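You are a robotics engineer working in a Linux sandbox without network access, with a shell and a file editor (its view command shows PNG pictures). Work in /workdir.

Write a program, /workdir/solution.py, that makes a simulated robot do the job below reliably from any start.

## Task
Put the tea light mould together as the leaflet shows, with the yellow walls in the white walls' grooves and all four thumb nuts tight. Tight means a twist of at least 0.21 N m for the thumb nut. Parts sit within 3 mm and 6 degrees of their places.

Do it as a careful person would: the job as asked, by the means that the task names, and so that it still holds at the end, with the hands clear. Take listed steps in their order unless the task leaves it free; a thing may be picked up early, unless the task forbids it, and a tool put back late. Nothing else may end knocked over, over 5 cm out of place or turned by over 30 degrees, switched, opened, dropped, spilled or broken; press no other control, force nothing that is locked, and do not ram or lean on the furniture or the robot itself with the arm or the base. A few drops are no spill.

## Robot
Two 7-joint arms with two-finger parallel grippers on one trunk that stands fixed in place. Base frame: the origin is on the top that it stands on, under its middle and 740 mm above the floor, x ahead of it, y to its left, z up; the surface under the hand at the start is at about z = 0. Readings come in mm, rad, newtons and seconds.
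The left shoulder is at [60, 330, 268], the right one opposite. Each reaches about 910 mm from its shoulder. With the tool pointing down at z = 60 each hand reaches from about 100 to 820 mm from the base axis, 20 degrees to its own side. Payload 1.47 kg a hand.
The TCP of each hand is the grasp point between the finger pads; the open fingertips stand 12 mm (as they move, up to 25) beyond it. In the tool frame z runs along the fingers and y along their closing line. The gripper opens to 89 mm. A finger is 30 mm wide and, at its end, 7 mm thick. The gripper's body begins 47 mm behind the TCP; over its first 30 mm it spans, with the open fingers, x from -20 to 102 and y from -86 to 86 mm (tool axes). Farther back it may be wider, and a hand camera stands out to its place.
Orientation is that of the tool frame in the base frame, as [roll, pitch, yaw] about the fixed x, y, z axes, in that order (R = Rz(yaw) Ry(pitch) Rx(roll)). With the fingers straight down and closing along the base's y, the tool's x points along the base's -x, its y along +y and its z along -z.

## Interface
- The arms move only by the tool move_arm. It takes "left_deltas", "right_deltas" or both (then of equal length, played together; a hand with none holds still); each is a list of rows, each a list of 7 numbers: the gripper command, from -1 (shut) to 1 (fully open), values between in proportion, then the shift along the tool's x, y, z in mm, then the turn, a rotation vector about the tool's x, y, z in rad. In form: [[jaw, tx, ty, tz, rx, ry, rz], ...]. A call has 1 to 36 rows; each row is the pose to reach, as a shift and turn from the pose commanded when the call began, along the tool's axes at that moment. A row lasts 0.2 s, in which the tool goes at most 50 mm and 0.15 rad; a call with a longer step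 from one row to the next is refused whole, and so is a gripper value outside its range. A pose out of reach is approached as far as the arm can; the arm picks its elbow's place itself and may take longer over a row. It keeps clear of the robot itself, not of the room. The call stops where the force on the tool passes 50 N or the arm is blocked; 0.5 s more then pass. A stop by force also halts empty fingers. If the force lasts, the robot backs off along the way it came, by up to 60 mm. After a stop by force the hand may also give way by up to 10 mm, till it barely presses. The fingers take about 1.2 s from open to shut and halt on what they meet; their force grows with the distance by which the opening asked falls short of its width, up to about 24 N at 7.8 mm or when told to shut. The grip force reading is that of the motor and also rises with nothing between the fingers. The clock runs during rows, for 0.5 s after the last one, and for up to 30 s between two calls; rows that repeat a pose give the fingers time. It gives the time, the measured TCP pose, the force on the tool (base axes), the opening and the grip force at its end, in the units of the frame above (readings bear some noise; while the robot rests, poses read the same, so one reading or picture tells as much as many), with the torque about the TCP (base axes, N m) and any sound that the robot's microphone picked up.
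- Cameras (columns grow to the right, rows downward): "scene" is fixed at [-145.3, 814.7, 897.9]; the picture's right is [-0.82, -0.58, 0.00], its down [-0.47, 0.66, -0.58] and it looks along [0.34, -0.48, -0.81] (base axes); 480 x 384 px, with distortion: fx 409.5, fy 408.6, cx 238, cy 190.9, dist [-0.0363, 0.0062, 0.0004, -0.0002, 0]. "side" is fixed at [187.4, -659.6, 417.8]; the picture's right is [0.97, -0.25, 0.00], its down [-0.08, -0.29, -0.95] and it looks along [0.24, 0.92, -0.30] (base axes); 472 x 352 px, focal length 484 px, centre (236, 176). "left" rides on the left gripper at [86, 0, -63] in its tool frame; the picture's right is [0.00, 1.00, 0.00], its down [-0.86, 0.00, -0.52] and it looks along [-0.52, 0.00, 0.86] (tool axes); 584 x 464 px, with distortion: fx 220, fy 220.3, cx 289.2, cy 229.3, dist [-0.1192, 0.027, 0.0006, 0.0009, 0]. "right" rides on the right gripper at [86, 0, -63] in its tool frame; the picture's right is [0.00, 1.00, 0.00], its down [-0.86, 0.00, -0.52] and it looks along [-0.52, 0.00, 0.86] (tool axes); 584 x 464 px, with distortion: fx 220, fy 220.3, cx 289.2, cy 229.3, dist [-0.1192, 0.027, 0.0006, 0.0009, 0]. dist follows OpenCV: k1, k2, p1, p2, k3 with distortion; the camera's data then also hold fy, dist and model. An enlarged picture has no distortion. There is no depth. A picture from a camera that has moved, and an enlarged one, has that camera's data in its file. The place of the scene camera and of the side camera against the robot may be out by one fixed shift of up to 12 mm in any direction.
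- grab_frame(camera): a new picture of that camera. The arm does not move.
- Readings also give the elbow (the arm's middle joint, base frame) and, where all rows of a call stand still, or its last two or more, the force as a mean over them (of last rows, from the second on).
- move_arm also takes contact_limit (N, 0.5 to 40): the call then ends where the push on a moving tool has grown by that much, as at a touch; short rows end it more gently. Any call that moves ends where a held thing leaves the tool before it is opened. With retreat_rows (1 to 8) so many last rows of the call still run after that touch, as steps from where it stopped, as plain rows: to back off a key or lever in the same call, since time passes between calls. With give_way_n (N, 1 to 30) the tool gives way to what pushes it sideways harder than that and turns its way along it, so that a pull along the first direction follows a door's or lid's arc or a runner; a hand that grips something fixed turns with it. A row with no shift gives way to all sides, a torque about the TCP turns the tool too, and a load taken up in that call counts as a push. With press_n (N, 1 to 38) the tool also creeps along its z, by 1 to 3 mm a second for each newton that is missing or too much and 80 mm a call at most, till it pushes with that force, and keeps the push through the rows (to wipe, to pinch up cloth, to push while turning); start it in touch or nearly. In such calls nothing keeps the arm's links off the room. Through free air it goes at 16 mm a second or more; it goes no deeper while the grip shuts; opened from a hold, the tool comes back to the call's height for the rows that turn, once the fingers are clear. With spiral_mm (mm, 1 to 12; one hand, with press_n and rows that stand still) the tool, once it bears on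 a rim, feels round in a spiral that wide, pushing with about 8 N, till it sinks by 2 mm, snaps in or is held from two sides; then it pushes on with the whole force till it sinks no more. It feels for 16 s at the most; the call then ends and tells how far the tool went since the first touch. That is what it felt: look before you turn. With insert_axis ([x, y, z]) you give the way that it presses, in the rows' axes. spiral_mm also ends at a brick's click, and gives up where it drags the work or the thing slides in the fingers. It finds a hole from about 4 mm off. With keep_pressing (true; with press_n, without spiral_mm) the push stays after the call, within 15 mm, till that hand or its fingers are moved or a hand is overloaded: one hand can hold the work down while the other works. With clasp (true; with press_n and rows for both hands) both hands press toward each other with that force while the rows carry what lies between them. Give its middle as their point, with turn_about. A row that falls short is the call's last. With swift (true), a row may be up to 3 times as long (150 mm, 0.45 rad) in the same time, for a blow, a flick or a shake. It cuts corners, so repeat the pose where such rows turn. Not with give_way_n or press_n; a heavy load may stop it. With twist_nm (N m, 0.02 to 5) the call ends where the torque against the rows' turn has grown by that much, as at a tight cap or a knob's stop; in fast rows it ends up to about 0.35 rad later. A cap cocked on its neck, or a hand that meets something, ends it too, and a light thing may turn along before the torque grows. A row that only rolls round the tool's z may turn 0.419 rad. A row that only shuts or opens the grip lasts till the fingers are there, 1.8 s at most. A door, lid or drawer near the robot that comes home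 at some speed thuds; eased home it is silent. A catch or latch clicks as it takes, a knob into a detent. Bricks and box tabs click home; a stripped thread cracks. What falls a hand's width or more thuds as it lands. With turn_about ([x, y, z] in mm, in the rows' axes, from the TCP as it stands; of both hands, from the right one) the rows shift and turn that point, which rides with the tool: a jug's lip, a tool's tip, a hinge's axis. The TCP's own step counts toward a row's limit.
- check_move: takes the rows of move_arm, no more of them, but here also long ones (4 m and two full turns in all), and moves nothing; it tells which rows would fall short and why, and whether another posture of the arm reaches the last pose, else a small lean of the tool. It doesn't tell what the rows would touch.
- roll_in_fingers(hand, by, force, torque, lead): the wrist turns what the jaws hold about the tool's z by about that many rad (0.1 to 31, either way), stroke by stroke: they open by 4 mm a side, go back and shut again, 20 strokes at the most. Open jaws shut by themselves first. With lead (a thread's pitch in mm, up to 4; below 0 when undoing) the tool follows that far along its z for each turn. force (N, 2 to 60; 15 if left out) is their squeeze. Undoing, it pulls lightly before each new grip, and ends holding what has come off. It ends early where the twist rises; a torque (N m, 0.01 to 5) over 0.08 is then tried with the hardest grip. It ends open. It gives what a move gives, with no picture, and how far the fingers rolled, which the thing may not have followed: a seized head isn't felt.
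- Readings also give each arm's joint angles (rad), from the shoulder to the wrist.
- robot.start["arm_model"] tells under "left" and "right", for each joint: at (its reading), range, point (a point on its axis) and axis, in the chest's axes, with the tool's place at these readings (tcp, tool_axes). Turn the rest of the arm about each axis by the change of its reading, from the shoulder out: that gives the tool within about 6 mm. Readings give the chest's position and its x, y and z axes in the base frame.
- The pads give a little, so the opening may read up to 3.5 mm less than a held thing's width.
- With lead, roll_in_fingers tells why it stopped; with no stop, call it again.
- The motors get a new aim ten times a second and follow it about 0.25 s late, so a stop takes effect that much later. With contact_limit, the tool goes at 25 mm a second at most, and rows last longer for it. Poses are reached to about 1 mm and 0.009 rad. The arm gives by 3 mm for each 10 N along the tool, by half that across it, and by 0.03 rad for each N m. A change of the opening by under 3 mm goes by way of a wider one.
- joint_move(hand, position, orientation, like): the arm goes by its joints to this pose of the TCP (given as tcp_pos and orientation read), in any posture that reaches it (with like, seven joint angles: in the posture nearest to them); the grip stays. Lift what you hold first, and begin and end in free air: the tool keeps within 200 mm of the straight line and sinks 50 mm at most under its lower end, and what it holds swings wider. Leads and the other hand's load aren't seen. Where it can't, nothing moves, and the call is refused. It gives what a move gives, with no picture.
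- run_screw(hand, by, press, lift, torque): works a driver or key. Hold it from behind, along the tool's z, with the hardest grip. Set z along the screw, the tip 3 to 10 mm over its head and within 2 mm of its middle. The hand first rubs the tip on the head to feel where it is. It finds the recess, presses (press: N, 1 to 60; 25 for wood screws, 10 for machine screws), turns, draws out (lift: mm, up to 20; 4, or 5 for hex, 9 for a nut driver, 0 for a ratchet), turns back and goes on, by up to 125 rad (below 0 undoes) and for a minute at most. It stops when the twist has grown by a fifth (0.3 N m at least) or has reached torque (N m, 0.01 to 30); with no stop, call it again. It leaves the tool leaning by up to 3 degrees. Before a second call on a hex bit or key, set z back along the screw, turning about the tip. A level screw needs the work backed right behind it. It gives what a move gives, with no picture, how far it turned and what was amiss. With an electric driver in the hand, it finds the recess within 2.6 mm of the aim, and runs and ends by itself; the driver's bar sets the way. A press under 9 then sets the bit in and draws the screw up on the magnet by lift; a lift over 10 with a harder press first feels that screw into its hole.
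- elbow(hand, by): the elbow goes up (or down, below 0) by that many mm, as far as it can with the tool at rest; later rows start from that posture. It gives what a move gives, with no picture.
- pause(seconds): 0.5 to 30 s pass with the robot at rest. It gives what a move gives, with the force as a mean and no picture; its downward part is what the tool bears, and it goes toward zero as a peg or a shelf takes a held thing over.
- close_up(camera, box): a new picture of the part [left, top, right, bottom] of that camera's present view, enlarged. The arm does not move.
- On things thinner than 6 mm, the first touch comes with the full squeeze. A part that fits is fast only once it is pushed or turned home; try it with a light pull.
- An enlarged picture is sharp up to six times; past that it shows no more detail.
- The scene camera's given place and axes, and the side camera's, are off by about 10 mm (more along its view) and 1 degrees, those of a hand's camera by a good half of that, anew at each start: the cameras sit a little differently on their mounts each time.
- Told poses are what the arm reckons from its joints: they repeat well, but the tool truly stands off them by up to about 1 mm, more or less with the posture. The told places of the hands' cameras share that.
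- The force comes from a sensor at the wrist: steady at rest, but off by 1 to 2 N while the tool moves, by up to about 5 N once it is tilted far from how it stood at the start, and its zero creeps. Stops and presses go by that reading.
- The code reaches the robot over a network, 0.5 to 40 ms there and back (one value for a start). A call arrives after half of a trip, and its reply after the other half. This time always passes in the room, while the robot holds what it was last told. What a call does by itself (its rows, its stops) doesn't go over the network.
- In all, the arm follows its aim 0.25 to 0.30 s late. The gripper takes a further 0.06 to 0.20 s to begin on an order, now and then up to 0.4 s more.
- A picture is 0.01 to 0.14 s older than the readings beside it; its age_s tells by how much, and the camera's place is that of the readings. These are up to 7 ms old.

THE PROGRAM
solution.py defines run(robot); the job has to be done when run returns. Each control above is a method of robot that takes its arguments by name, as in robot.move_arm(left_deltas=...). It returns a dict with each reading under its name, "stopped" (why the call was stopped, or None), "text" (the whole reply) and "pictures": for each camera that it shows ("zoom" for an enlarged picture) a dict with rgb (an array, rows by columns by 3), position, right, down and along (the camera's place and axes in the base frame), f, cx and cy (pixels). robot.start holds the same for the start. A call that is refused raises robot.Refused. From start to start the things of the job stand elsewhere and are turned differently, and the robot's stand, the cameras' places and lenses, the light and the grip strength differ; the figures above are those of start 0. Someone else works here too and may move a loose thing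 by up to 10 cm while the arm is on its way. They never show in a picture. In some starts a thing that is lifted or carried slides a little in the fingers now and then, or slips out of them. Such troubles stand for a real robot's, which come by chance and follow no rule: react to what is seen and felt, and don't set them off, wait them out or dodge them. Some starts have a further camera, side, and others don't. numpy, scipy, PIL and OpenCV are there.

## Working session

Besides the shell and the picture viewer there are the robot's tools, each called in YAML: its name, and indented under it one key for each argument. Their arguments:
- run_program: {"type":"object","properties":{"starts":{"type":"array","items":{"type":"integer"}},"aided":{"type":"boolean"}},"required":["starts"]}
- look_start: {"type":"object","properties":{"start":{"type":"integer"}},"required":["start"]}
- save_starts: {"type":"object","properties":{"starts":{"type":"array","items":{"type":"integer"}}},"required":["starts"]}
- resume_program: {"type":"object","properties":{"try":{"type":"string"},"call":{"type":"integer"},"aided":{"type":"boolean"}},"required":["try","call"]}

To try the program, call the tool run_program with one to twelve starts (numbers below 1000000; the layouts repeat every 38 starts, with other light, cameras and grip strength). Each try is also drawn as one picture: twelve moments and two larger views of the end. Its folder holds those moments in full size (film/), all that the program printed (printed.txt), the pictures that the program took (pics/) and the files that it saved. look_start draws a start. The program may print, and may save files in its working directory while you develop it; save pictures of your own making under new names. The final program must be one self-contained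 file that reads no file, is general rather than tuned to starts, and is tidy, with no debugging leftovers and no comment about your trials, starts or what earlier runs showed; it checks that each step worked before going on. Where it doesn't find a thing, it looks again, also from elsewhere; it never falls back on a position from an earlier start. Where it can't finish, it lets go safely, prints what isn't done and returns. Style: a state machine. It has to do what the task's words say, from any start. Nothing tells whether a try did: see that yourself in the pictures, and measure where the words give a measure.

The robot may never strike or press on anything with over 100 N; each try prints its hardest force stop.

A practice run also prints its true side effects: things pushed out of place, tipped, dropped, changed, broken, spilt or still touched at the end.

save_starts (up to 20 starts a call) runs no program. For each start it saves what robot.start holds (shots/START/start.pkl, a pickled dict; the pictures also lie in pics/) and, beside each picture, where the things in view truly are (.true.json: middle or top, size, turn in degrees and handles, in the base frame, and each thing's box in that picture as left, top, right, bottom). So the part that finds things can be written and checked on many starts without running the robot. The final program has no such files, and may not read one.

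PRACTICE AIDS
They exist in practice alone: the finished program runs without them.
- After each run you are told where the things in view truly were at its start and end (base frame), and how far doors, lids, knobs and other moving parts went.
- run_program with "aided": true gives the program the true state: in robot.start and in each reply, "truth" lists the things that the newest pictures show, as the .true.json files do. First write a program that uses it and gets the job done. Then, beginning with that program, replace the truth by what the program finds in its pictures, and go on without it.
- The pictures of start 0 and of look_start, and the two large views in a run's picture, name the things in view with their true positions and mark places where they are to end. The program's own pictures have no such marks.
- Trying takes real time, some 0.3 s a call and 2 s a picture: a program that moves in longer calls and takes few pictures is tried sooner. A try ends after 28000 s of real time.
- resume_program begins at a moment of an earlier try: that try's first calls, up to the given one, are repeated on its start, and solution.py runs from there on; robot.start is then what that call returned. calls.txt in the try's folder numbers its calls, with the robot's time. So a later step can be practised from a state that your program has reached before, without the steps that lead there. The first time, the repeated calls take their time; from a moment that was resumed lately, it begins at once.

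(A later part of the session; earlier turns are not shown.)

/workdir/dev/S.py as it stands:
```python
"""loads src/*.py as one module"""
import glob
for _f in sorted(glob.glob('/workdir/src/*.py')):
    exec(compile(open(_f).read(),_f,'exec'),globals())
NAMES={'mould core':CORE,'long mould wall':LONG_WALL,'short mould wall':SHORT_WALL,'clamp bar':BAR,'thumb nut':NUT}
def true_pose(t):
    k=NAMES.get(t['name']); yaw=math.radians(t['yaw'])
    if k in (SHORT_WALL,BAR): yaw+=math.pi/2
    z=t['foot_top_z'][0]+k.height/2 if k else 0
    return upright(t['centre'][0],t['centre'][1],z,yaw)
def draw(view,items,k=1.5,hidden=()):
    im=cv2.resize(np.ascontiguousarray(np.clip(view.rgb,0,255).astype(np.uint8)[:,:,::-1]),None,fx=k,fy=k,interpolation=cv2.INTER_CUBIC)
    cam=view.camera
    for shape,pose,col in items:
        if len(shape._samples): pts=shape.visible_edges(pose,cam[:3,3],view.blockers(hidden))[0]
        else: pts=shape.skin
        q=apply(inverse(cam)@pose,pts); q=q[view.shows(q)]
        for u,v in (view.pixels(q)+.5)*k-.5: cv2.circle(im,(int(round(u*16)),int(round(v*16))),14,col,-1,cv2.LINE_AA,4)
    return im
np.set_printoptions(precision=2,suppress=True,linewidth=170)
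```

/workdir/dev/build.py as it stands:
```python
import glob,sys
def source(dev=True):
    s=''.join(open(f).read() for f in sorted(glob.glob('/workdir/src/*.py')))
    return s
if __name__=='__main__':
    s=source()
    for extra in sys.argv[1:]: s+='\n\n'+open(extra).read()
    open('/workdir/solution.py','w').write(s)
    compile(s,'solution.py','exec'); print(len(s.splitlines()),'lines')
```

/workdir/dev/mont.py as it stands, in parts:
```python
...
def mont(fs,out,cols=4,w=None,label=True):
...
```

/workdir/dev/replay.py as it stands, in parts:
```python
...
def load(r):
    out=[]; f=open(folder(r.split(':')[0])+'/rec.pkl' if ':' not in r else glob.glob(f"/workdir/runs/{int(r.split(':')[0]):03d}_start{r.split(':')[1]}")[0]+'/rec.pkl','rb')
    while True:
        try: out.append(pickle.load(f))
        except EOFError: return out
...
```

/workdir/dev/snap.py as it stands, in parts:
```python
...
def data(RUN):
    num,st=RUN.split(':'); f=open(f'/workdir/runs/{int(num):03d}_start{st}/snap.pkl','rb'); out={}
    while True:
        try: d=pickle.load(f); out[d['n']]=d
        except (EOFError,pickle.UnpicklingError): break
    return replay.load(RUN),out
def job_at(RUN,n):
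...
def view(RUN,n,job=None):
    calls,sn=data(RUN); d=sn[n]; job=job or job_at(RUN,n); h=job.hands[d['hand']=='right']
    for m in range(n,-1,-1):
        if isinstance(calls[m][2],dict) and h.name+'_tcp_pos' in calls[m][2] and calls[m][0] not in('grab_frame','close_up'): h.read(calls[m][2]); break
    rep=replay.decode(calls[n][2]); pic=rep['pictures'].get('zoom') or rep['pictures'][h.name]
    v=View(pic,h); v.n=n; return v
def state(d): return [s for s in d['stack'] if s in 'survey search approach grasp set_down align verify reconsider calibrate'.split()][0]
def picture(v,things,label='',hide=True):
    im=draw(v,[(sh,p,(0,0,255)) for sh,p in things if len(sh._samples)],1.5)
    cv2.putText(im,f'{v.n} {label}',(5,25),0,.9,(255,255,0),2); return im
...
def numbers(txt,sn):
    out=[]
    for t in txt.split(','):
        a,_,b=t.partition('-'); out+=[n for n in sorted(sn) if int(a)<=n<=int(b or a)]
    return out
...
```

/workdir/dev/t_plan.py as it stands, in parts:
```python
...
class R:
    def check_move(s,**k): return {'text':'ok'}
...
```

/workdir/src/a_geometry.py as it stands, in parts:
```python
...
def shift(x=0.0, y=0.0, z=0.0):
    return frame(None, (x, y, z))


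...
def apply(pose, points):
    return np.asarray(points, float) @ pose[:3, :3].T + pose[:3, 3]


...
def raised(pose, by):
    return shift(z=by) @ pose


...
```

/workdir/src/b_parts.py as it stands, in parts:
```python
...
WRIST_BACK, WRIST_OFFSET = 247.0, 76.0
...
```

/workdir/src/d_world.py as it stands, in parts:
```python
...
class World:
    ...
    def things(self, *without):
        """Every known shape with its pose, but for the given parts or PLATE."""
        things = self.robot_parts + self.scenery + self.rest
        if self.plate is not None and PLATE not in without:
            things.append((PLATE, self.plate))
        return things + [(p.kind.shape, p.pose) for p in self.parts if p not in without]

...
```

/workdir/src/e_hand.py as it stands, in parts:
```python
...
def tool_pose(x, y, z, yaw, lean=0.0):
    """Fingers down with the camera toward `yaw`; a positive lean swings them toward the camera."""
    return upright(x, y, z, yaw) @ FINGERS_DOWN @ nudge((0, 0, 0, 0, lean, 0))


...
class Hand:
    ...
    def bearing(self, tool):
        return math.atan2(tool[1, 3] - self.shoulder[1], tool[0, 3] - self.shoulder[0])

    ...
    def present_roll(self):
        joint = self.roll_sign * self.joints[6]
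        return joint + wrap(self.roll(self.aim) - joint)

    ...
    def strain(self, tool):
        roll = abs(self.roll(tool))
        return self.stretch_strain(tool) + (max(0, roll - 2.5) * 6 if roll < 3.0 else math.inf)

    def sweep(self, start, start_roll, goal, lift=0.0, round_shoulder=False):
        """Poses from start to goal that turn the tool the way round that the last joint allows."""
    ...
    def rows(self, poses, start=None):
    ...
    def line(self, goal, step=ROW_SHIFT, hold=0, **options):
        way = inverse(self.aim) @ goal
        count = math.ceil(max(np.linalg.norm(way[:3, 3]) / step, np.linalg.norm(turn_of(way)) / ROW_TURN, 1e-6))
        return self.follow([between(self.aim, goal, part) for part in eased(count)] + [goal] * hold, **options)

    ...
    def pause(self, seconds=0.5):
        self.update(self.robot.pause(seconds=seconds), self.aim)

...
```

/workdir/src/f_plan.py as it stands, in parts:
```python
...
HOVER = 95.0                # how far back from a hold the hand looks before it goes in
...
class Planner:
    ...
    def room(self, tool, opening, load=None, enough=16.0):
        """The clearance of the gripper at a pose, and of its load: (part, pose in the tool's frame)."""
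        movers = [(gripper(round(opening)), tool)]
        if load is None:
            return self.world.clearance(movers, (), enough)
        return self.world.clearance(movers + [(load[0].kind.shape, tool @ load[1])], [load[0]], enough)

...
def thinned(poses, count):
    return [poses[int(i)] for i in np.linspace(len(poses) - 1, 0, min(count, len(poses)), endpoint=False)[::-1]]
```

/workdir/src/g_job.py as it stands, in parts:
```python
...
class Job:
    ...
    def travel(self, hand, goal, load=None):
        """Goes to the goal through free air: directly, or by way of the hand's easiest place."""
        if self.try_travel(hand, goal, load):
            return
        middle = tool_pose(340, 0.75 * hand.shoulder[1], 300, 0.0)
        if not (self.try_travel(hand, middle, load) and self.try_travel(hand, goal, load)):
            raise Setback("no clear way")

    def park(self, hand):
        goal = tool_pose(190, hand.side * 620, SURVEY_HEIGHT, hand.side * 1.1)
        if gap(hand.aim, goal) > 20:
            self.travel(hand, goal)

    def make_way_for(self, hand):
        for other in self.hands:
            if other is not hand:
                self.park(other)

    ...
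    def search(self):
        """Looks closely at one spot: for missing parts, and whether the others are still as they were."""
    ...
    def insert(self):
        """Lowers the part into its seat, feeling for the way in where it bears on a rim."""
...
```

```bash
cd /workdir; python3 dev/replay.py 14:31 44 100 | cut -c1-230; python3 - <<'EOF'
import sys; sys.path.insert(0,'/workdir/dev')
import replay
c=replay.load('14:31')
for i in range(66,92):
    n,kw,rep=c[i]
    if isinstance(rep,dict) and 'left_joint angles' in rep and n!='check_move': print(i,n,rep['left_joint angles'],rep['left_orientation'],rep['left_elbow'])
EOF
```

```text
44 grab_frame
45 move_ l 1  t68 [132.9, -75.0, 27.1] w 39.6 F [-0.1, -0.1, 0.2] T [0.02, 0.0, 0.0] 
46 move_ l 7  t70 [132.7, -74.9, 132.5] w 30.8 F [0.1, 0.0, -0.1] T [0.01, 0.01, 0.0] 
48 move_ l 6  t70 [148.8, -66.5, 132.0] w 0.0 F [1.7, 0.3, -0.1] T [-0.03, 0.16, -0.01] stopped in row 3 (left hand): the held thing left the tool; the commanded pose is now the measured one
49 pause l  {'seconds': 0.5} t72 [145.3, -67.8, 132.3] w 0.0 F [0.2, -0.1, 0.0] T [0.01, 0.03, 0.0] 
50 move_ l 6  t73 [145.0, -67.6, 182.7] w 0.0 F [-0.1, 0.1, -0.1] T [-0.02, -0.03, 0.0] 
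51 move_ l 1  t74 [145.0, -67.6, 182.6] w 8.0 F [0.1, 0.3, -0.1] T [-0.04, 0.01, 0.0] 
53 move_ l 17  t78 [120.5, -85.4, 175.0] w 8.0 F [0.3, -0.2, 0.0] T [0.03, 0.04, 0.0] 
54 pause l  {'seconds': 0.5} t79 [120.5, -85.4, 175.0] w 8.0 F [0.3, 0.0, 0.1] T [0.0, 0.04, 0.0] 
55 grab_frame
57 move_ l 13  t83 [178.9, -24.6, 174.8] w 8.0 F [-0.2, 0.0, -0.1] T [0.0, -0.03, 0.0] 
58 pause l  {'seconds': 0.5} t84 [178.8, -24.7, 174.8] w 8.0 F [0.1, -0.1, -0.2] T [0.02, 0.01, 0.0] 
59 grab_frame
61 move_ l 13  t87 [181.5, -35.5, 174.7] w 8.0 F [0.2, 0.0, -0.2] T [0.01, 0.02, 0.0] 
62 pause l  {'seconds': 0.5} t88 [181.5, -35.4, 174.5] w 8.0 F [0.2, 0.2, 0.0] T [-0.04, 0.02, 0.0] 
63 grab_frame
65 move_ l 13  t91 [128.2, -120.2, 175.4] w 8.0 F [0.3, -0.1, 0.1] T [0.01, 0.05, 0.01] 
66 pause l  {'seconds': 0.5} t92 [128.4, -119.9, 175.3] w 8.0 F [0.0, 0.0, -0.1] T [0.0, 0.0, 0.0] 
67 grab_frame
70 move_ l 8  t114 [135.4, -39.2, 116.9] w 56.0 F [-0.1, 0.0, -0.2] T [0.0, -0.03, 0.0] 
71 pause l  {'seconds': 0.5} t114 [135.5, -39.3, 117.0] w 56.0 F [0.2, -0.2, 0.1] T [0.03, 0.02, 0.02] 
72 grab_frame
73 move_ l 4  t116 [154.7, -34.2, 70.3] w 56.0 F [0.4, -0.1, -0.2] T [-0.01, 0.04, 0.01] 
74 move_ l 11 {'contact_limit': 6} t119 [171.8, -30.2, 29.6] w 56.0 F [-0.1, -0.1, -0.4] T [0.01, -0.04, 0.01] 
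75 grab_frame
76 move_ l 1  t121 [171.7, -30.1, 29.6] w 39.2 F [0.0, 0.0, -0.1] T [0.02, -0.01, 0.01] 
77 move_ l 7  t123 [171.2, -29.7, 134.1] w 39.2 F [0.3, 0.0, -0.6] T [0.01, 0.03, 0.01] 
79 move_ l 25  t129 [280.6, -174.5, 136.1] w 39.2 F [0.4, 0.2, -0.8] T [-0.03, -0.03, -0.01] 
80 pause l  {'seconds': 0.5} t130 [280.5, -174.8, 136.4] w 39.2 F [-0.1, 0.1, -0.6] T [-0.03, -0.05, 0.0] 
81 close_up
82 move_ l 6  t132 [281.6, -174.7, 45.0] w 39.2 F [-0.1, 0.3, -0.8] T [-0.04, -0.08, -0.02] 
83 move_ l 11 {'contact_limit': 3} t135 [281.2, -175.1, 29.6] w 39.2 F [-0.3, -0.2, 0.3] T [-0.02, -0.04, 0.02] 
84 move_ l 1  t136 [281.4, -174.9, 29.4] w 55.6 F [0.1, 0.1, -0.3] T [-0.02, -0.03, 0.0] 
85 move_ l 8  t138 [197.2, -152.0, 66.1] w 55.6 F [-0.1, 0.0, -0.3] T [-0.02, -0.05, 0.02] 
86 grab_frame
87 move_ l 6  t143 [197.0, -152.2, 115.8] w 55.6 F [0.0, 0.3, -0.6] T [-0.04, -0.08, -0.02] 
88 move_ r 2  t144 [189.7, -619.7, 380.1] w 88.8 F [0.4, 0.4, 0.3] T [-0.06, 0.05, 0.01] 
89 check_move left hand would fall short: row 3, 4, 5, 6, 7, 8 (row 3: the arm would meet the other arm; short by 10.0 mm and 0.035 rad; another posture of the arm reaches the last pose)
90 check_move left hand would fall short: row 3, 4, 5, 6, 7, 8 (row 3: the arm would meet the other arm; short by 11.0 mm and 0.035 rad; another posture of the arm reaches the last pose)
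91 check_move left hand would fall short: row 3, 4, 5, 6, 7, 8, 9 (row 3: the arm would meet the other arm; short by 6.0 mm and 0.017 rad; another posture of the arm reaches the last pose)
92 check_move left hand would fall short: row 3, 4, 5, 6, 7, 8, 9 (row 3: the arm would meet the other arm; short by 7.0 mm and 0.017 rad; another posture of the arm reaches the last pose)
93 check_move left hand would fall short: row 4, 5, 6, 7, 8, 9, 10, 11, 12 (row 4: the arm would meet the other arm; short by 42.0 mm and 0.035 rad; another posture of the arm reaches the last pose)
94 check_move left hand would fall short: row 4, 5, 6, 7, 8, 9, 10, 11, 12 (row 4: the arm would meet the other arm; short by 47.0 mm and 0.052 rad; another posture of the arm reaches the last pose)
95 move_ l 6  t146 [197.2, -152.2, 166.3] w 55.6 F [0.2, -0.1, -0.6] T [-0.03, -0.07, 0.01] 
96 move_ r 2  t147 [189.7, -619.7, 380.1] w 88.8 F [0.5, 0.4, 0.0] T [-0.07, 0.07, 0.01] 
97 check_move left hand would fall short: row 3, 4, 5, 6, 7, 8 (row 3: the arm would meet the other arm; short by 28.0 mm and 0.105 rad; another posture of the arm reaches the last pose)
98 check_move left hand would fall short: row 3, 4, 5, 6, 7, 8 (row 3: the arm would meet the other arm; short by 29.0 mm and 0.122 rad; another posture of the arm reaches the last pose)
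99 check_move left hand would fall short: row 3, 4, 5, 6, 7, 8, 9 (row 3: the arm would meet the other arm; short by 39.0 mm and 0.07 rad; another posture of the arm reaches the last pose)
100 check_move left hand would fall short: row 3, 4, 5, 6, 7, 8, 9 (row 3: the arm would meet the other arm; short by 46.0 mm and 0.087 rad; another posture of the arm reaches the last pose)
66 pause [0.757, 0.019, 0.665, 2.182, -0.014, 0.946, -2.032] [3.14, 0.0, 2.82] [71.9, 274.1, 560.2]
70 move_arm [0.733, -0.086, 0.815, 2.471, -0.422, 0.869, -1.031] [-3.138, 0.393, -2.873] [42.1, 295.0, 563.1]
71 pause [0.733, -0.086, 0.815, 2.471, -0.422, 0.869, -1.033] [-3.138, 0.393, -2.875] [42.1, 295.0, 563.1]
73 move_arm [0.695, 0.07, 0.789, 2.501, -0.646, 0.777, -0.888] [3.14, 0.393, -2.883] [80.1, 265.0, 557.7]
74 move_arm [0.703, 0.22, 0.709, 2.498, -0.874, 0.724, -0.74] [3.14, 0.393, -2.882] [116.0, 236.7, 545.0]
76 move_arm [0.703, 0.22, 0.709, 2.498, -0.874, 0.724, -0.74] [3.14, 0.393, -2.883] [116.0, 236.7, 545.0]
77 move_arm [0.693, -0.169, 0.757, 2.492, -0.365, 0.859, -1.19] [3.14, 0.393, -2.882] [28.3, 309.9, 562.9]
79 move_arm [0.709, 0.506, 0.86, 2.197, -1.803, 1.372, 2.445] [3.136, -1.177, -0.253] [164.9, 188.1, 508.0]
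80 pause [0.71, 0.506, 0.859, 2.196, -1.803, 1.372, 2.443] [3.138, -1.177, -0.255] [164.9, 188.1, 508.0]
82 move_arm [0.826, 0.754, 0.726, 2.136, -1.951, 1.459, 2.588] [3.136, -1.177, -0.255] [190.0, 138.1, 454.9]
83 move_arm [0.845, 0.796, 0.705, 2.119, -1.974, 1.471, 2.609] [3.136, -1.177, -0.253] [192.0, 129.9, 445.1]
84 move_arm [0.845, 0.796, 0.705, 2.119, -1.974, 1.471, 2.611] [3.136, -1.177, -0.253] [192.0, 130.0, 444.0]
85 move_arm [0.909, 0.702, 0.853, 2.222, -1.784, 1.59, 2.639] [3.138, -1.174, -0.257] [160.9, 135.9, 469.8]
87 move_arm [0.843, 0.555, 0.934, 2.253, -1.698, 1.541, 2.555] [3.138, -1.174, -0.257] [149.0, 167.0, 501.0]
88 move_arm [0.843, 0.555, 0.934, 2.253, -1.698, 1.541, 2.555] [3.138, -1.174, -0.257] [149.0, 166.8, 500.0]
```

```bash
cd /workdir; python3 dev/replay.py 14:22 36 80 | cut -c1-200;  python3 dev/replay.py 14:22 388 440 | cut -c1-260 | head -24
```

```text
36 close_up
37 move_ l 1  t57 [244.6, -47.7, 175.1] w 7.8 F [0.1, 0.3, -0.1] T [-0.05, 0.02, 0.01] 
39 move_ l 8  t59 [360.6, -263.4, 174.2] w 7.8 F [-0.1, 0.2, -0.3] T [-0.02, 0.0, -0.07] 
40 pause l  {'seconds': 0.5} t60 [360.4, -263.3, 174.3] w 7.8 F [0.0, 0.1, -0.4] T [-0.01, 0.0, -0.06] 
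41 grab_frame
43 move_ l 14  t64 [416.7, -217.5, 174.7] w 7.8 F [0.0, 0.3, -0.3] T [-0.04, 0.02, -0.02] 
44 pause l  {'seconds': 0.5} t64 [416.7, -217.7, 174.6] w 7.8 F [-0.1, 0.2, -0.3] T [-0.03, 0.0, -0.01] 
45 grab_frame
47 move_ l 13  t68 [426.1, -235.9, 175.1] w 7.8 F [-0.1, 0.4, -0.3] T [-0.05, 0.0, -0.07] 
48 pause l  {'seconds': 0.5} t69 [426.0, -235.8, 175.1] w 7.8 F [-0.1, 0.5, -0.2] T [-0.07, 0.01, -0.08] 
49 grab_frame
51 move_ l 13  t72 [314.5, -180.2, 175.5] w 7.8 F [0.0, 0.3, -0.4] T [-0.05, -0.01, 0.0] 
52 pause l  {'seconds': 0.5} t73 [314.4, -180.4, 175.5] w 7.8 F [-0.1, 0.2, -0.4] T [-0.03, -0.02, 0.01] 
53 grab_frame
55 move_ l 21  t89 [189.4, 620.1, 379.4] w 7.8 F [-0.1, 0.0, -0.3] T [0.0, -0.03, 0.0] 
58 move_ r 33  t96 [247.5, -48.8, 175.6] w 88.7 F [0.4, -0.6, 0.0] T [0.09, 0.06, 0.0] 
59 pause r  {'seconds': 0.5} t97 [247.7, -49.0, 175.6] w 88.7 F [0.5, -0.4, 0.1] T [0.05, 0.07, 0.0] 
60 close_up
62 move_ r 13  t101 [192.7, -4.2, 175.6] w 88.7 F [0.7, -0.4, 0.0] T [0.07, 0.1, 0.01] 
63 pause r  {'seconds': 0.5} t102 [192.7, -4.3, 175.6] w 88.7 F [0.6, -0.2, -0.3] T [0.04, 0.09, 0.0] 
64 close_up
66 move_ r 13  t105 [227.2, 58.3, 175.2] w 88.7 F [0.3, -0.4, 0.2] T [0.05, 0.06, 0.0] 
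67 pause r  {'seconds': 0.5} t106 [227.1, 58.2, 175.2] w 88.7 F [0.4, -0.4, 0.0] T [0.05, 0.06, 0.01] 
68 close_up
70 move_ r 13  t109 [294.1, 35.3, 175.3] w 88.7 F [0.3, -0.1, -0.1] T [0.03, 0.04, 0.0] 
71 pause r  {'seconds': 0.5} t110 [293.9, 35.2, 175.3] w 88.7 F [0.2, 0.1, -0.1] T [0.0, 0.03, -0.01] 
72 close_up
74 move_ r 22  t116 [616.3, -596.6, 123.2] w 43.7 F [-2.9, 4.1, 6.1] T [-0.15, -0.31, -0.2] 
75 pause r  {'seconds': 0.5} t117 [616.2, -596.7, 123.1] w 43.7 F [-3.0, 4.1, 5.8] T [-0.18, -0.32, -0.17] 
76 grab_frame
77 pause r  {'seconds': 0.5} t118 [616.1, -596.7, 123.1] w 43.1 F [-2.8, 3.9, 5.8] T [-0.16, -0.31, -0.18] 
78 move_ r 6  t119 [616.7, -596.0, 170.9] w 43.7 F [0.4, 1.3, 0.5] T [-0.1, 0.03, -0.03] 
79 move_ r 1  t121 [615.8, -596.1, 170.9] w 6.8 F [0.2, 0.5, 0.5] T [-0.05, 0.02, -0.01] 
388 roll_ r  {'by': 6, 'torque': 0.3, 'lead': 1.0} t568 [277.4, 100.1, 100.0] w 41.5 F [0.3, -0.6, 1.1] T [0.1, 0.06, 0.02] 
389 move_ r 1  t569 [277.3, 100.1, 99.9] w 43.1 F [0.6, -0.5, 0.8] T [0.09, 0.1, 0.02] 
390 move_ r 8  t571 [279.2, 97.3, 195.7] w 43.1 F [0.4, -0.4, 1.0] T [0.08, 0.07, 0.0] 
391 close_up
393 move_ r 24  t578 [188.8, -620.1, 382.2] w 43.1 F [0.7, -0.2, 0.7] T [0.03, 0.13, 0.01] 
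394 check_move left hand would fall short: row 12, 13, 14, 15, 16 (row 12: the arm would meet the other arm; short by 40.0 mm and 0.017 rad; another posture of the arm reaches the last pose)
395 check_move left hand would fall short: row 12, 13, 14, 15, 16, 17, 18 (row 12: the arm would meet the other arm; short by 39.0 mm and 0.017 rad; another posture of the arm reaches the last pose)
396 check_move left hand would fall short: row 12, 13, 14, 15, 16, 17, 18, 19 (row 12: the arm would meet the other arm; short by 40.0 mm and 0.0 rad; another posture of the arm reaches the last pose)
397 check_move left hand would fall short: row 12, 13, 14, 15, 16, 17, 18 (row 12: the arm would meet the other arm; short by 39.0 mm and 0.0 rad; another posture of the arm reaches the last pose)
398 check_move left hand would fall short: row 12, 13, 14, 15 (row 12: the arm would meet the other arm; short by 34.0 mm and 0.052 rad; another posture of the arm reaches the last pose)
399 check_move left hand would fall short: row 12, 13, 14, 15 (row 12: the arm would meet the other arm; short by 36.0 mm and 0.035 rad; another posture of the arm reaches the last pose)
400 check_move left hand would fall short: row 12, 13, 14, 15, 16, 17, 18, 19, 20, 21, 22 (row 12: the arm would meet the other arm; short by 28.0 mm and 0.0 rad; another posture of the arm reaches the last pose)
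401 check_move left hand would fall short: row 12, 13, 14, 15 (row 12: the arm would meet the other arm; short by 40.0 mm and 0.017 rad; another posture of the arm reaches the last pose)
402 check_move left hand would fall short: row 12, 13, 14, 15, 16 (row 12: the arm would meet the other arm; short by 39.0 mm and 0.017 rad; another posture of the arm reaches the last pose)
403 check_move left hand would fall short: row 12, 13, 14, 15, 16 (row 12: the arm would meet the other arm; short by 40.0 mm and 0.0 rad; another posture of the arm reaches the last pose)
404 check_move left hand would fall short: row 12, 13, 14, 15, 16 (row 12: the arm would meet the other arm; short by 39.0 mm and 0.0 rad; another posture of the arm reaches the last pose)
405 check_move left hand would fall short: row 12, 13, 14, 15, 16 (row 12: the arm would meet the other arm; short by 34.0 mm and 0.052 rad; another posture of the arm reaches the last pose)
406 check_move left hand would fall short: row 12, 13, 14, 15 (row 12: the arm would meet the other arm; short by 51.0 mm and 0.14 rad; another posture of the arm reaches the last pose)
407 check_move left hand would fall short: row 12, 13, 14, 15 (row 12: the arm would meet the other arm; short by 40.0 mm and 0.017 rad; another posture of the arm reaches the last pose)
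408 check_move left hand would fall short: row 12, 13, 14, 15 (row 12: the arm would meet the other arm; short by 37.0 mm and 0.017 rad; another posture of the arm reaches the last pose)
409 check_move left hand would fall short: row 12, 13, 14, 15 (row 12: the arm would meet the other arm; short by 40.0 mm and 0.0 rad; another posture of the arm reaches the last pose)
410 check_move left hand would fall short: row 12, 13, 14, 15 (row 12: the arm would meet the other arm; short by 37.0 mm and 0.0 rad; another posture of the arm reaches the last pose)
411 check_move left hand would fall short: row 12, 13, 14, 15 (row 12: the arm would meet the other arm; short by 34.0 mm and 0.052 rad; another posture of the arm reaches the last pose)
412 check_move left hand would fall short: row 12, 13, 14, 15 (row 12: the arm would meet the other arm; short by 36.0 mm and 0.035 rad; another posture of the arm reaches the last pose)
```

```bash
cd /workdir; cat > dev/probe.py <<'EOF'
import pickle
def run(robot):
    job=Job(robot); out=[]; rng=np.random.default_rng(1); L,R=job.hands
    for h in job.hands: h.line(raised(h.aim,380-h.aim[2,3]))
    def ask(hand,tool,tag):
        hover=tool@shift(z=-HOVER)
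        poses=thinned(hand.sweep(hand.aim,hand.present_roll(),hover,round_shoulder=True),12); k=len(poses); poses+=[tool]
        try: txt=robot.check_move(**{hand.name+'_deltas':hand.rows(poses)})['text']
        except robot.Refused as e: txt='REFUSED '+str(e)
        out.append((tag,hand.name,tool,k,txt))
    job.park(R); job.travel(L,tool_pose(380,150,300,-0.5))
    for p in ((190,-620,380,-1.1),(190,-790,380,-1.3),(380,-700,380,-.9),(0,-800,400,-1.7)):
        job.travel(R,tool_pose(*p)); print(p,robot.pause(seconds=.5)['right_elbow'])
        for x in (60,110,160,210,260):
            for y in range(-440,-60,50):
                for roll in (0,):
                    t=shift(x,y,25); ask(L,tool_pose(x,y,25,L.bearing(t)+roll),('grid',p,x,y,roll))
    for hand in (L,R):
        job.park(hand); job.make_way_for(hand); job.travel(hand,tool_pose(380,hand.side*150,300,-0.5*hand.side)); n=0
        while n<500:
            x,y=(rng.uniform(40,330) if rng.random()<.7 else rng.uniform(330,580)),rng.uniform(-480,620)
            lean=rng.choice((0,rng.uniform(-.55,.8),rng.uniform(-.55,1.5))); t=shift(x,y,25)
            tool=tool_pose(x,y,rng.choice((25,25,90)),hand.bearing(t)+rng.uniform(-2.9,2.9),lean)
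            if max(hand.strain(tool),hand.strain(tool@shift(z=-HOVER)))<math.inf and job.planner.room(tool,40)>0: ask(hand,tool,'rand'); n+=1
        job.park(hand)
    pickle.dump(out,open('probe.pkl','wb'))
EOF
python3 dev/build.py dev/probe.py
```

```text
2125 lines
```

run_program:
  starts: [22]

```text
start 22: the program ran to its end; ended at 63 s after 1190 calls; force stops 0; side effects: none; picture: runs/015_start22/film.png
truly, at the start (base frame, mm): mould plate middle [247.0, 6.0, 39.0], turned -85.0 degrees; mould core middle [64.0, -117.0, 10.0], turned -86.0 degrees; long mould wall middle [294.0, 254.0, 20.0], turned -171.0 degrees; short mould wall middle [338.0, 185.0, 20.0], turned 85.0 degrees; clamp bar middle [301.0, -247.0, 16.0], turned -81.0 degrees; mould core middle [399.0, 61.0, 10.0], turned 22.0 degrees; long mould wall middle [486.0, 336.0, 20.0], turned 15.0 degrees; short mould wall middle [441.0, 183.0, 20.0], turned 24.0 degrees; clamp bar middle [313.0, -320.0, 16.0], turned -81.0 degrees; thumb nut middle [155.0, -213.0, 8.0], turned -132.0 degrees; thumb nut middle [326.0, -171.0, 8.0], turned -175.0 degrees; thumb nut middle [146.0, -380.0, 8.0], turned 60.0 degrees; thumb nut middle [535.0, -275.0, 8.0], turned 6.0 degrees; mould leaflet middle [576.0, 5.0, 133.0], turned -91.0 degrees; clamp bar rest middle [307.0, -284.0, 6.0], turned -81.0 degrees; resin clock face middle [286.0, -500.0, 46.0], turned -65.0 degrees
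truly, at the end (base frame, mm): mould plate middle [247.0, 6.0, 39.0], turned -85.0 degrees; mould core middle [64.0, -117.0, 10.0], turned -86.0 degrees; long mould wall middle [294.0, 254.0, 20.0], turned -171.0 degrees; short mould wall middle [338.0, 185.0, 20.0], turned 85.0 degrees; clamp bar middle [301.0, -247.0, 16.0], turned -81.0 degrees; mould core middle [399.0, 61.0, 10.0], turned 22.0 degrees; long mould wall middle [486.0, 336.0, 20.0], turned 15.0 degrees; short mould wall middle [441.0, 183.0, 20.0], turned 24.0 degrees; clamp bar middle [313.0, -320.0, 16.0], turned -81.0 degrees; thumb nut middle [155.0, -213.0, 8.0], turned -132.0 degrees; thumb nut middle [326.0, -171.0, 8.0], turned -175.0 degrees; thumb nut middle [146.0, -380.0, 8.0], turned 60.0 degrees; thumb nut middle [535.0, -275.0, 8.0], turned 6.0 degrees; resin clock face middle [286.0, -500.0, 46.0], turned -65.0 degrees
(190, -620, 380, -1.1) [-63.1, -290.0, 536.1]
(190, -790, 380, -1.3) [78.2, -383.1, 560.1]
(380, -700, 380, -0.9) [113.1, -377.1, 556.9]
(0, -800, 400, -1.7) [59.2, -388.0, 559.9]
```

```bash
cd /workdir; python3 dev/build.py; cat > tmp/t5.py <<'EOF'
import sys,re,pickle,collections; sys.path.insert(0,'/workdir/dev')
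from S import *
out=pickle.load(open('/workdir/runs/015_start22/probe.pkl','rb'))
def why(t):
    if 'fall short' not in t: return '.' if 'REFUSED' not in t else 'R'
    return re.search(r'\(row \d+: ([^;]*);',t).group(1)
print(collections.Counter((o[1],why(o[4])) for o in out))
G=collections.defaultdict(dict)
for tag,h,tool,k,t in out:
    if tag!='rand': G[tag[1]][tag[2:4]]=why(t)
for p,g in G.items():
    print(p,'y=',list(range(-440,-60,50)))
    for x in (60,110,160,210,260): print('  ',x,' '.join(('.' if g[x,y]=='.' else 'O' if 'other' in g[x,y] else 'x') for y in range(-440,-60,50)))
EOF
python3 tmp/t5.py
```

```text
2097 lines
Counter({('left', '.'): 533, ('right', '.'): 460, ('left', 'the arm would meet the other arm'): 90, ('right', 'the arm would meet the other arm'): 27, ('left', 'the arm is stretched'): 19, ('left', "the arm would meet the robot's body"): 16, ('right', "the arm would meet the robot's body"): 11, ('left', 'joint 6 at its end (1 is at the shoulder)'): 1, ('left', 'joint 4 at its end (1 is at the shoulder)'): 1, ('right', 'joint 4 at its end (1 is at the shoulder)'): 1, ('right', 'joint 4, 7 at its end (1 is at the shoulder)'): 1})
(190, -620, 380, -1.1) y= [-440, -390, -340, -290, -240, -190, -140, -90]
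   60 O O O O O O O .
   110 x O O O O O . .
   160 x O O O O O . .
   210 x x x x . . . .
   260 x x . . . . . .
(190, -790, 380, -1.3) y= [-440, -390, -340, -290, -240, -190, -140, -90]
   60 O O O O O O O .
   110 O O O O O O . .
   160 x O O O O O . .
   210 x O O x . . . .
   260 x x . . . . . .
(380, -700, 380, -0.9) y= [-440, -390, -340, -290, -240, -190, -140, -90]
   60 O O O O O O O .
   110 O O O O O O . .
   160 x O O O O O . .
   210 x x O x . . . .
   260 x x . . . . . .
(0, -800, 400, -1.7) y= [-440, -390, -340, -290, -240, -190, -140, -90]
   60 O O O O O O O .
   110 O O O O O O . .
   160 x O O O O O . .
   210 x O O x O . . .
   260 x x . . . . . .
```

```bash
cd /workdir; cat >> tmp/t5.py <<'EOF'
rows=[]
for tag,h,tool,k,t in out:
    if tag!='rand': continue
    w=why(t); s=1 if h=='left' else -1; first=int(re.search(r'\(row (\d+)',t).group(1)) if w!='.' else 0
    lastbad=w!='.' and str(k+1) in re.search(r'row ([\d, ]+)\(',t).group(1).replace(',',' ').split()
    sh=np.array([60,330*s]); ob=np.array([60,-330*s]); F=[]
    for tl in (tool,tool@shift(z=-HOVER)):
        wr=tl[:3,3]-WRIST_BACK*tl[:3,2]; cam=apply(tl,[[86,0,-70]])[0]
        d=wr[:2]-sh; u=np.clip((np.array([-20,0])-sh)@d/(d@d),0,1)
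        F.append([np.linalg.norm(wr[:2]-ob),np.linalg.norm(tl[:2,3]-ob),np.linalg.norm(cam[:2]-ob),np.linalg.norm(sh+u*d-(-20,0)),np.linalg.norm(wr[:2]-(-20,0))])
    rows.append((w,h,first-k,lastbad,np.min(F,0),tool,wr))
import cv2
im=np.full((1300,1500,3),255,np.uint8)
col={'.':(0,180,0),'the arm would meet the other arm':(0,0,255),"the arm would meet the robot's body":(255,0,0)}
for w,h,f,lb,F,tool,wr in rows:
    s=1 if h=='left' else -1; c=col.get(w,(0,0,0)); wr=tool[:3,3]-WRIST_BACK*tool[:3,2]
    P=lambda p:(int(750-p[1]*s*1.1),int(1000-p[0]*1.3))
    cv2.line(im,P(tool[:3,3]),P(wr),c,1,cv2.LINE_AA) if w!='.' else 0; cv2.circle(im,P(wr),4 if w!='.' else 2,c,-1 if lb or w=='.' else 1)
s=1
for p,r in (((60,330),49),((60,-330),49),((0,0),52)): cv2.circle(im,P(p),int(r*1.2),(0,0,0))
cv2.imwrite('/workdir/tmp/a.png',im)
for w,h,f,lb,F,tool,wr in rows:
    if w!='.' and ('body' in w or 'other' not in w or F[0]>200): print(h[0],w[-12:],f,lb,F.round(),tool[:3,3].round(),'wr',wr.round(),'lean %.2f'%math.atan2(tool[2,0],-tool[2,2]))
ok=np.array([r[4] for r in rows if r[0]=='.']); print('ok minima',np.sort(ok,axis=0)[[0,1,2,5,10,20]].round())
EOF
python3 tmp/t5.py | tail -n +26
```

```text
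l robot's body 1 True [153. 153. 139. 152. 342.] [ 198. -264.   25.] wr [ 198. -264.  367.] lean 0.00
l he shoulder) -1 True [680. 777. 753. 340. 400.] [528. 355.  90.] wr [196. 337. 171.] lean 1.33
l robot's body 1 True [170. 177.  90. 162. 398.] [ 239. -308.   25.] wr [ 229. -310.  367.] lean -0.03
l robot's body 1 True [488. 488. 550. 207. 207.] [119. 154.  25.] wr [119. 154. 367.] lean 0.00
l robot's body 1 True [732. 619. 604. 340. 456.] [297. 242.  25.] wr [201. 436. 289.] lean 0.69
l robot's body 1 True [585. 588. 598. 326. 345.] [184. 247.  25.] wr [260. 220. 357.] lean 0.24
l robot's body 1 True [154. 154. 203. 155. 379.] [ 211. -301.   25.] wr [ 211. -301.  367.] lean 0.00
l robot's body 1 True [567. 567. 645. 311. 314.] [206. 218.  25.] wr [206. 218. 367.] lean 0.00
l robot's body 1 True [817. 628. 663. 340. 567.] [149. 292.  90.] wr [415. 492. 170.] lean 1.33
l robot's body -1 False [109. 336. 287.  68. 171.] [184.  79.  25.] wr [  40. -222.   99.] lean 1.35
l he other arm -1 True [208. 131. 112.  27.  97.] [  91. -202.   90.] wr [ -8. -96. 400.] lean 0.44
l robot's body -2 True [ 84. 323. 268. 121. 359.] [ 439. -159.   90.] wr [ 143. -320.  147.] lean 1.40
l robot's body 1 True [171. 132. 131. 162. 342.] [ 189. -358.   25.] wr [ 231. -233.  340.] lean 0.40
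l he other arm 1 True [219. 128. 214. 175. 301.] [ 110. -212.   90.] wr [ 262. -169.  394.] lean -0.48
l he other arm 0 True [208. 200. 205. 140. 214.] [ 202. -189.   90.] wr [ 147. -133.  423.] lean 0.23
l he shoulder) -5 True [564. 444. 463. 226. 226.] [169. 100.  25.] wr [-121.  273.   80.] lean 1.41
r he shoulder) -3 True [509. 375. 392. 173. 173.] [167. -29.  90.] wr [ -96. -228.  181.] lean 1.30
r he other arm -2 True [204. 204. 121.  70. 143.] [ 46. 127.  25.] wr [ 46. 127. 367.] lean 0.00
r robot's body -4 True [302.  99. 133.  75. 200.] [ 53. 232.  90.] wr [-255.   95.  150.] lean 1.39
r he other arm -1 True [212. 152.  86. 122. 181.] [101. 183.  25.] wr [127. 105. 357.] lean 0.24
r he other arm -1 False [210. 194. 120.  61. 128.] [ 44. 136.  25.] wr [ 35. 115. 366.] lean 0.07
r robot's body 1 True [854. 766. 768. 340. 567.] [  52. -436.   25.] wr [ 309. -532.  229.] lean 0.93
r robot's body 1 True [341. 560. 511. 201. 225.] [ 161. -311.   25.] wr [206.  22.  89.] lean 1.38
r robot's body 1 True [755. 784. 751. 340. 464.] [ 314. -426.   90.] wr [ 190. -414.  408.] lean -0.37
r robot's body 1 True [212. 155.  88. 181. 405.] [210. 293.  25.] wr [289. 282. 358.] lean 0.24
r robot's body 1 True [155. 157. 167. 152. 405.] [216. 303.  25.] wr [215. 340. 365.] lean -0.11
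r robot's body -4 True [849. 817. 818. 340. 526.] [ 295. -453.   25.] wr [ -24. -545.  107.] lean 1.33
r he shoulder) 1 True [522. 522. 603. 266. 266.] [ 177. -179.   25.] wr [ 177. -179.  367.] lean 0.00
r he other arm -2 False [209. 150. 212.   7. 129.] [ 70. 181.  25.] wr [-60. 123. 336.] lean -0.43
r robot's body 0 True [584. 527. 529. 246. 246.] [ 104. -196.   25.] wr [-188. -243.  197.] lean 1.04
r robot's body 1 True [572. 627. 604. 324. 415.] [ 175. -331.   25.] wr [ 430. -106.   61.] lean 1.47
r robot's body 1 True [481. 481. 537. 170. 170.] [  58. -151.   25.] wr [  58. -151.  367.] lean 0.00
r he other arm -3 True [255. 166. 163.  54. 277.] [ 43. 165.  25.] wr [-258.  255.  161.] lean 1.16
r robot's body 1 True [763. 628. 627. 340. 478.] [ 301. -250.   25.] wr [ 180. -481.  246.] lean 0.87
r he other arm 0 False [204. 204. 219. 168. 299.] [210. 191.  90.] wr [210. 191. 432.] lean 0.00
r he other arm 0 False [235. 155. 100. 189. 334.] [178. 230.  25.] wr [280. 180. 348.] lean 0.34
ok minima [[101. 134.  91.  10.  47.]
 [119. 137. 103.  13.  69.]
 [137. 149. 114.  33.  73.]
 [156. 153. 136.  58.  89.]
 [171. 167. 150.  73. 120.]
 [186. 182. 164. 112. 134.]]
```

View /workdir/tmp/a.png

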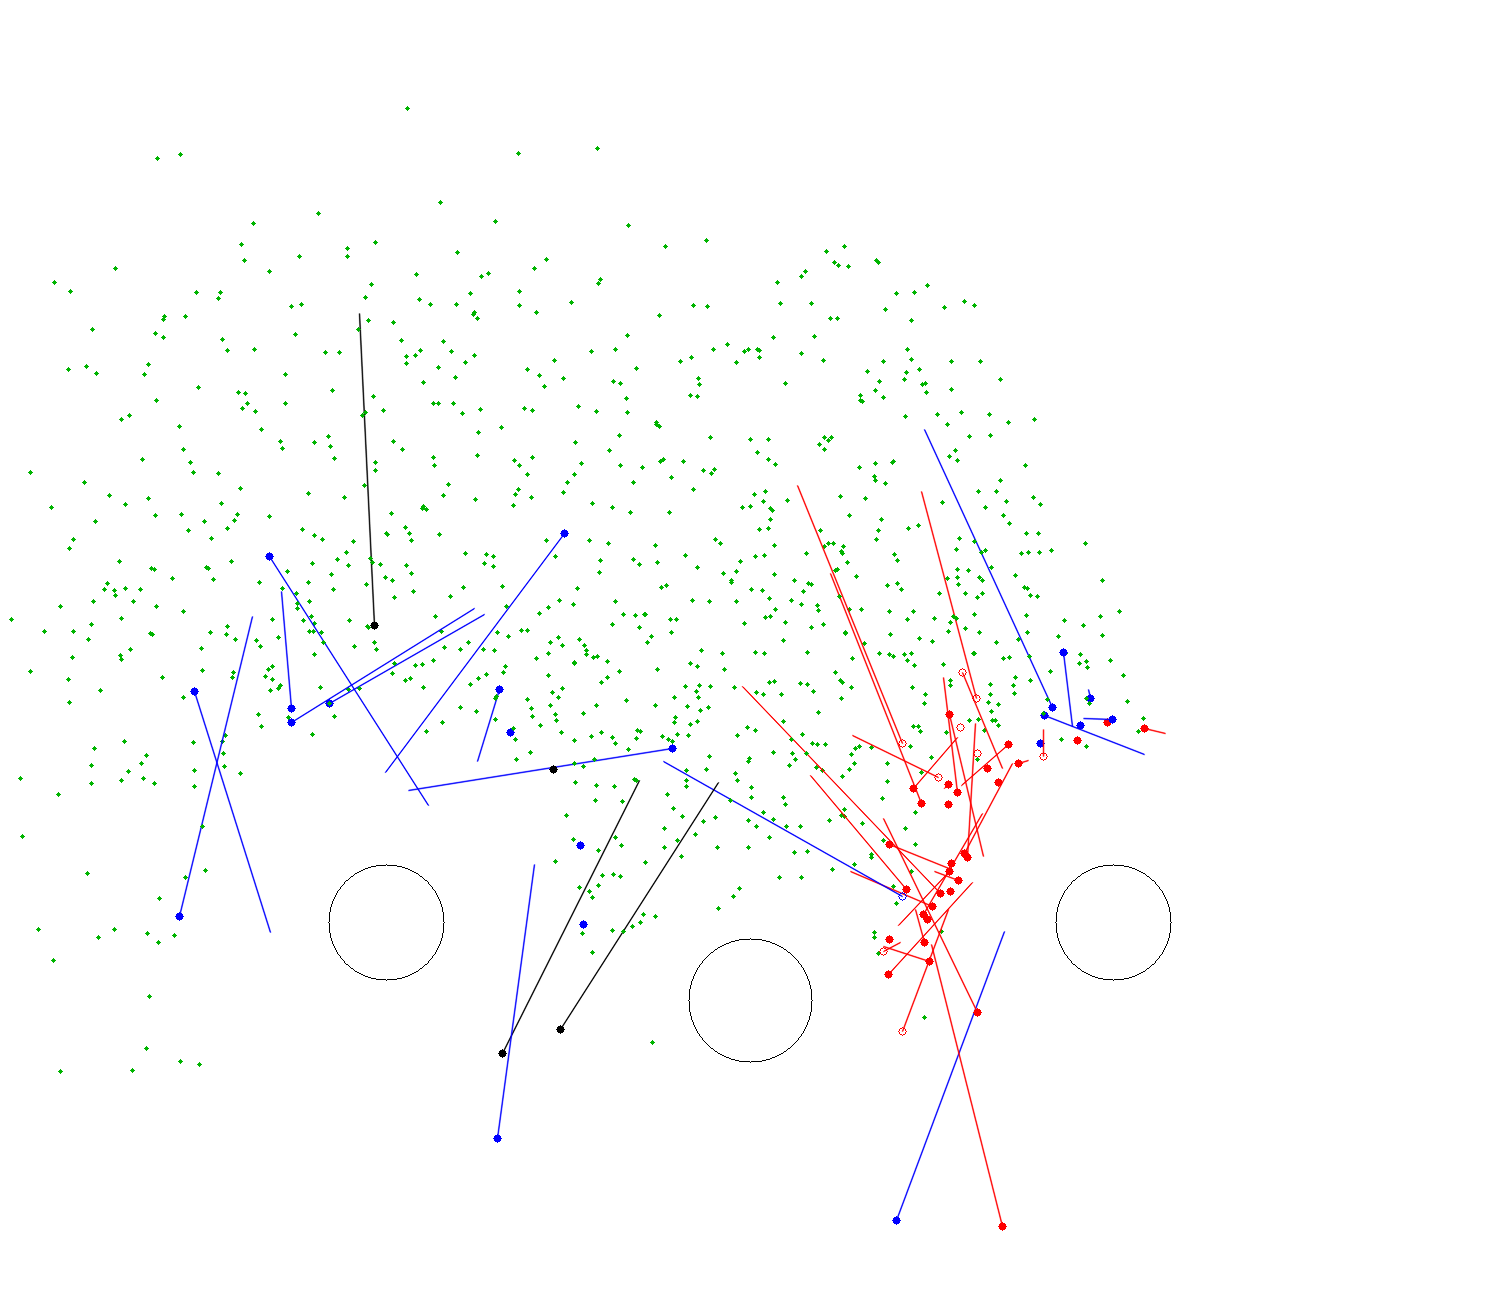

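```bash
cd /workdir; python3 dev/replay.py 14:15 458 479 | cut -c1-170; cat > tmp/t6.py <<'EOF'
import sys; sys.path.insert(0,'/workdir/dev')
from snap import *
ims=[]
for RUN,ns in (('14:15','459-475'),('14:31','72-86')):
    for n in numbers(ns,data(RUN)[1]):
        j=job_at(RUN,n); v=view(RUN,n,j); ims.append(picture(v,[t for t in j.world.things() if RUN=='14:15'],RUN+state(j.d)))
mont(ims,'/workdir/tmp/a.png',3,560)
EOF
python3 tmp/t6.py; python3 - <<'EOF'
import json,glob
for st in range(0,38,3):
    T={}
    for f in glob.glob(f'/workdir/shots/{st}/**/*.true.json',recursive=True):
        d=json.load(open(f)); d=d if isinstance(d,list) else d.get('things',d.get('truth'))
        for t in d: T[t['name']]=t
    print(st,{k:(T[k]['centre'][:2],T[k]['yaw']) for k in T if 'leaflet' in k or k in('resin clock face','mould plate')})
EOF
```

```text
458 close_up
461 move_ l 16  t687 [397.6, -253.6, 62.7] w 43.2 F [0.0, -0.2, 0.3] T [0.05, -0.01, 0.0] 
462 pause l  {'seconds': 0.5} t688 [397.0, -253.8, 62.4] w 43.2 F [-0.1, -0.1, 0.2] T [0.04, -0.02, 0.03] 
463 grab_frame
464 move_ l 4  t689 [385.1, -299.9, 42.8] w 43.2 F [0.0, -0.2, 0.2] T [0.06, -0.01, 0.01] 
465 move_ l 12 {'contact_limit': 6} t692 [376.7, -341.6, 30.7] w 43.2 F [0.0, -0.1, 0.5] T [0.08, -0.02, 0.01] 
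466 grab_frame
467 move_ l 1  t694 [374.8, -342.7, 32.0] w 27.6 F [-0.1, -0.6, 2.4] T [0.0, 0.0, 0.0] 
468 move_ l 7  t696 [385.9, -295.0, 47.5] w 27.6 F [0.0, -0.2, 0.3] T [0.09, -0.02, 0.02] 
469 move_ l 6  t697 [387.5, -298.2, 137.0] w 27.6 F [-0.1, -0.2, -0.1] T [0.03, -0.01, 0.02] 
471 move_ l 6  t699 [443.0, -168.3, 137.5] w 27.6 F [0.2, -0.2, 0.3] T [0.08, -0.01, -0.01] 
472 pause l  {'seconds': 0.5} t700 [442.9, -168.2, 137.4] w 27.6 F [0.1, -0.3, 0.3] T [0.09, -0.03, 0.0] 
473 close_up
474 move_ l 6  t702 [442.7, -171.1, 48.0] w 27.6 F [0.1, -0.3, 0.3] T [0.06, -0.01, 0.01] 
475 move_ l 11 {'contact_limit': 3} t704 [442.7, -171.1, 35.1] w 27.6 F [0.1, -0.3, 0.9] T [0.07, -0.01, -0.02] stopped in row 9 (left hand): the force on the tool change
476 move_ l 1  t706 [442.7, -171.1, 35.1] w 43.7 F [0.1, 0.0, 0.4] T [0.06, -0.01, -0.01] 
477 move_ l 8  t708 [462.6, -93.4, 86.8] w 43.7 F [0.1, -0.2, 0.2] T [0.06, 0.01, -0.01] 
478 grab_frame
479 pause l  {'seconds': 0.5} t709 [462.7, -93.5, 86.7] w 43.7 F [0.1, -0.1, 0.3] T [0.04, 0.01, 0.0] 
0 {'mould plate': ([316.0, 296.0], 85.0), 'resin clock face': ([336.0, -250.0], -65.0), 'mould leaflet': ([598.0, 304.0], -90.0)}
3 {'mould plate': ([358.0, 232.0], 31.0), 'mould leaflet': ([622.0, 158.0], -87.0)}
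6 {'mould plate': ([224.0, 142.0], -2.0), 'mould leaflet': ([569.0, 44.0], -89.0)}
9 {'mould plate': ([290.0, 80.0], 1.0), 'mould leaflet': ([555.0, 34.0], -90.0)}
12 {'mould plate': ([237.0, 426.0], -86.0), 'resin clock face': ([286.0, -100.0], -65.0), 'clock leaflet': ([580.0, -355.0], -90.0)}
15 {'mould plate': ([323.0, 39.0], -93.0), 'mould leaflet': ([605.0, 105.0], -84.0), 'resin clock face': ([336.0, -450.0], -65.0)}
18 {'mould plate': ([331.0, 65.0], -90.0), 'mould leaflet': ([630.0, 65.0], -90.0)}
21 {'mould plate': ([377.0, 97.0], -98.0), 'mould leaflet': ([623.0, 85.0], -90.0)}
24 {'mould plate': ([237.0, 144.0], -130.0), 'mould leaflet': ([580.0, 115.0], -90.0)}
27 {'mould plate': ([309.0, 285.0], 175.0), 'mould leaflet': ([569.0, 216.0], -93.0)}
30 {'mould plate': ([268.0, 105.0], 7.0), 'mould leaflet': ([630.0, 223.0], -91.0)}
33 {'mould plate': ([281.0, 15.0], -90.0), 'mould leaflet': ([580.0, 43.0], -90.0)}
36 {'mould plate': ([281.0, 8.0], -178.0), 'mould leaflet': ([600.0, 92.0], -92.0)}
```

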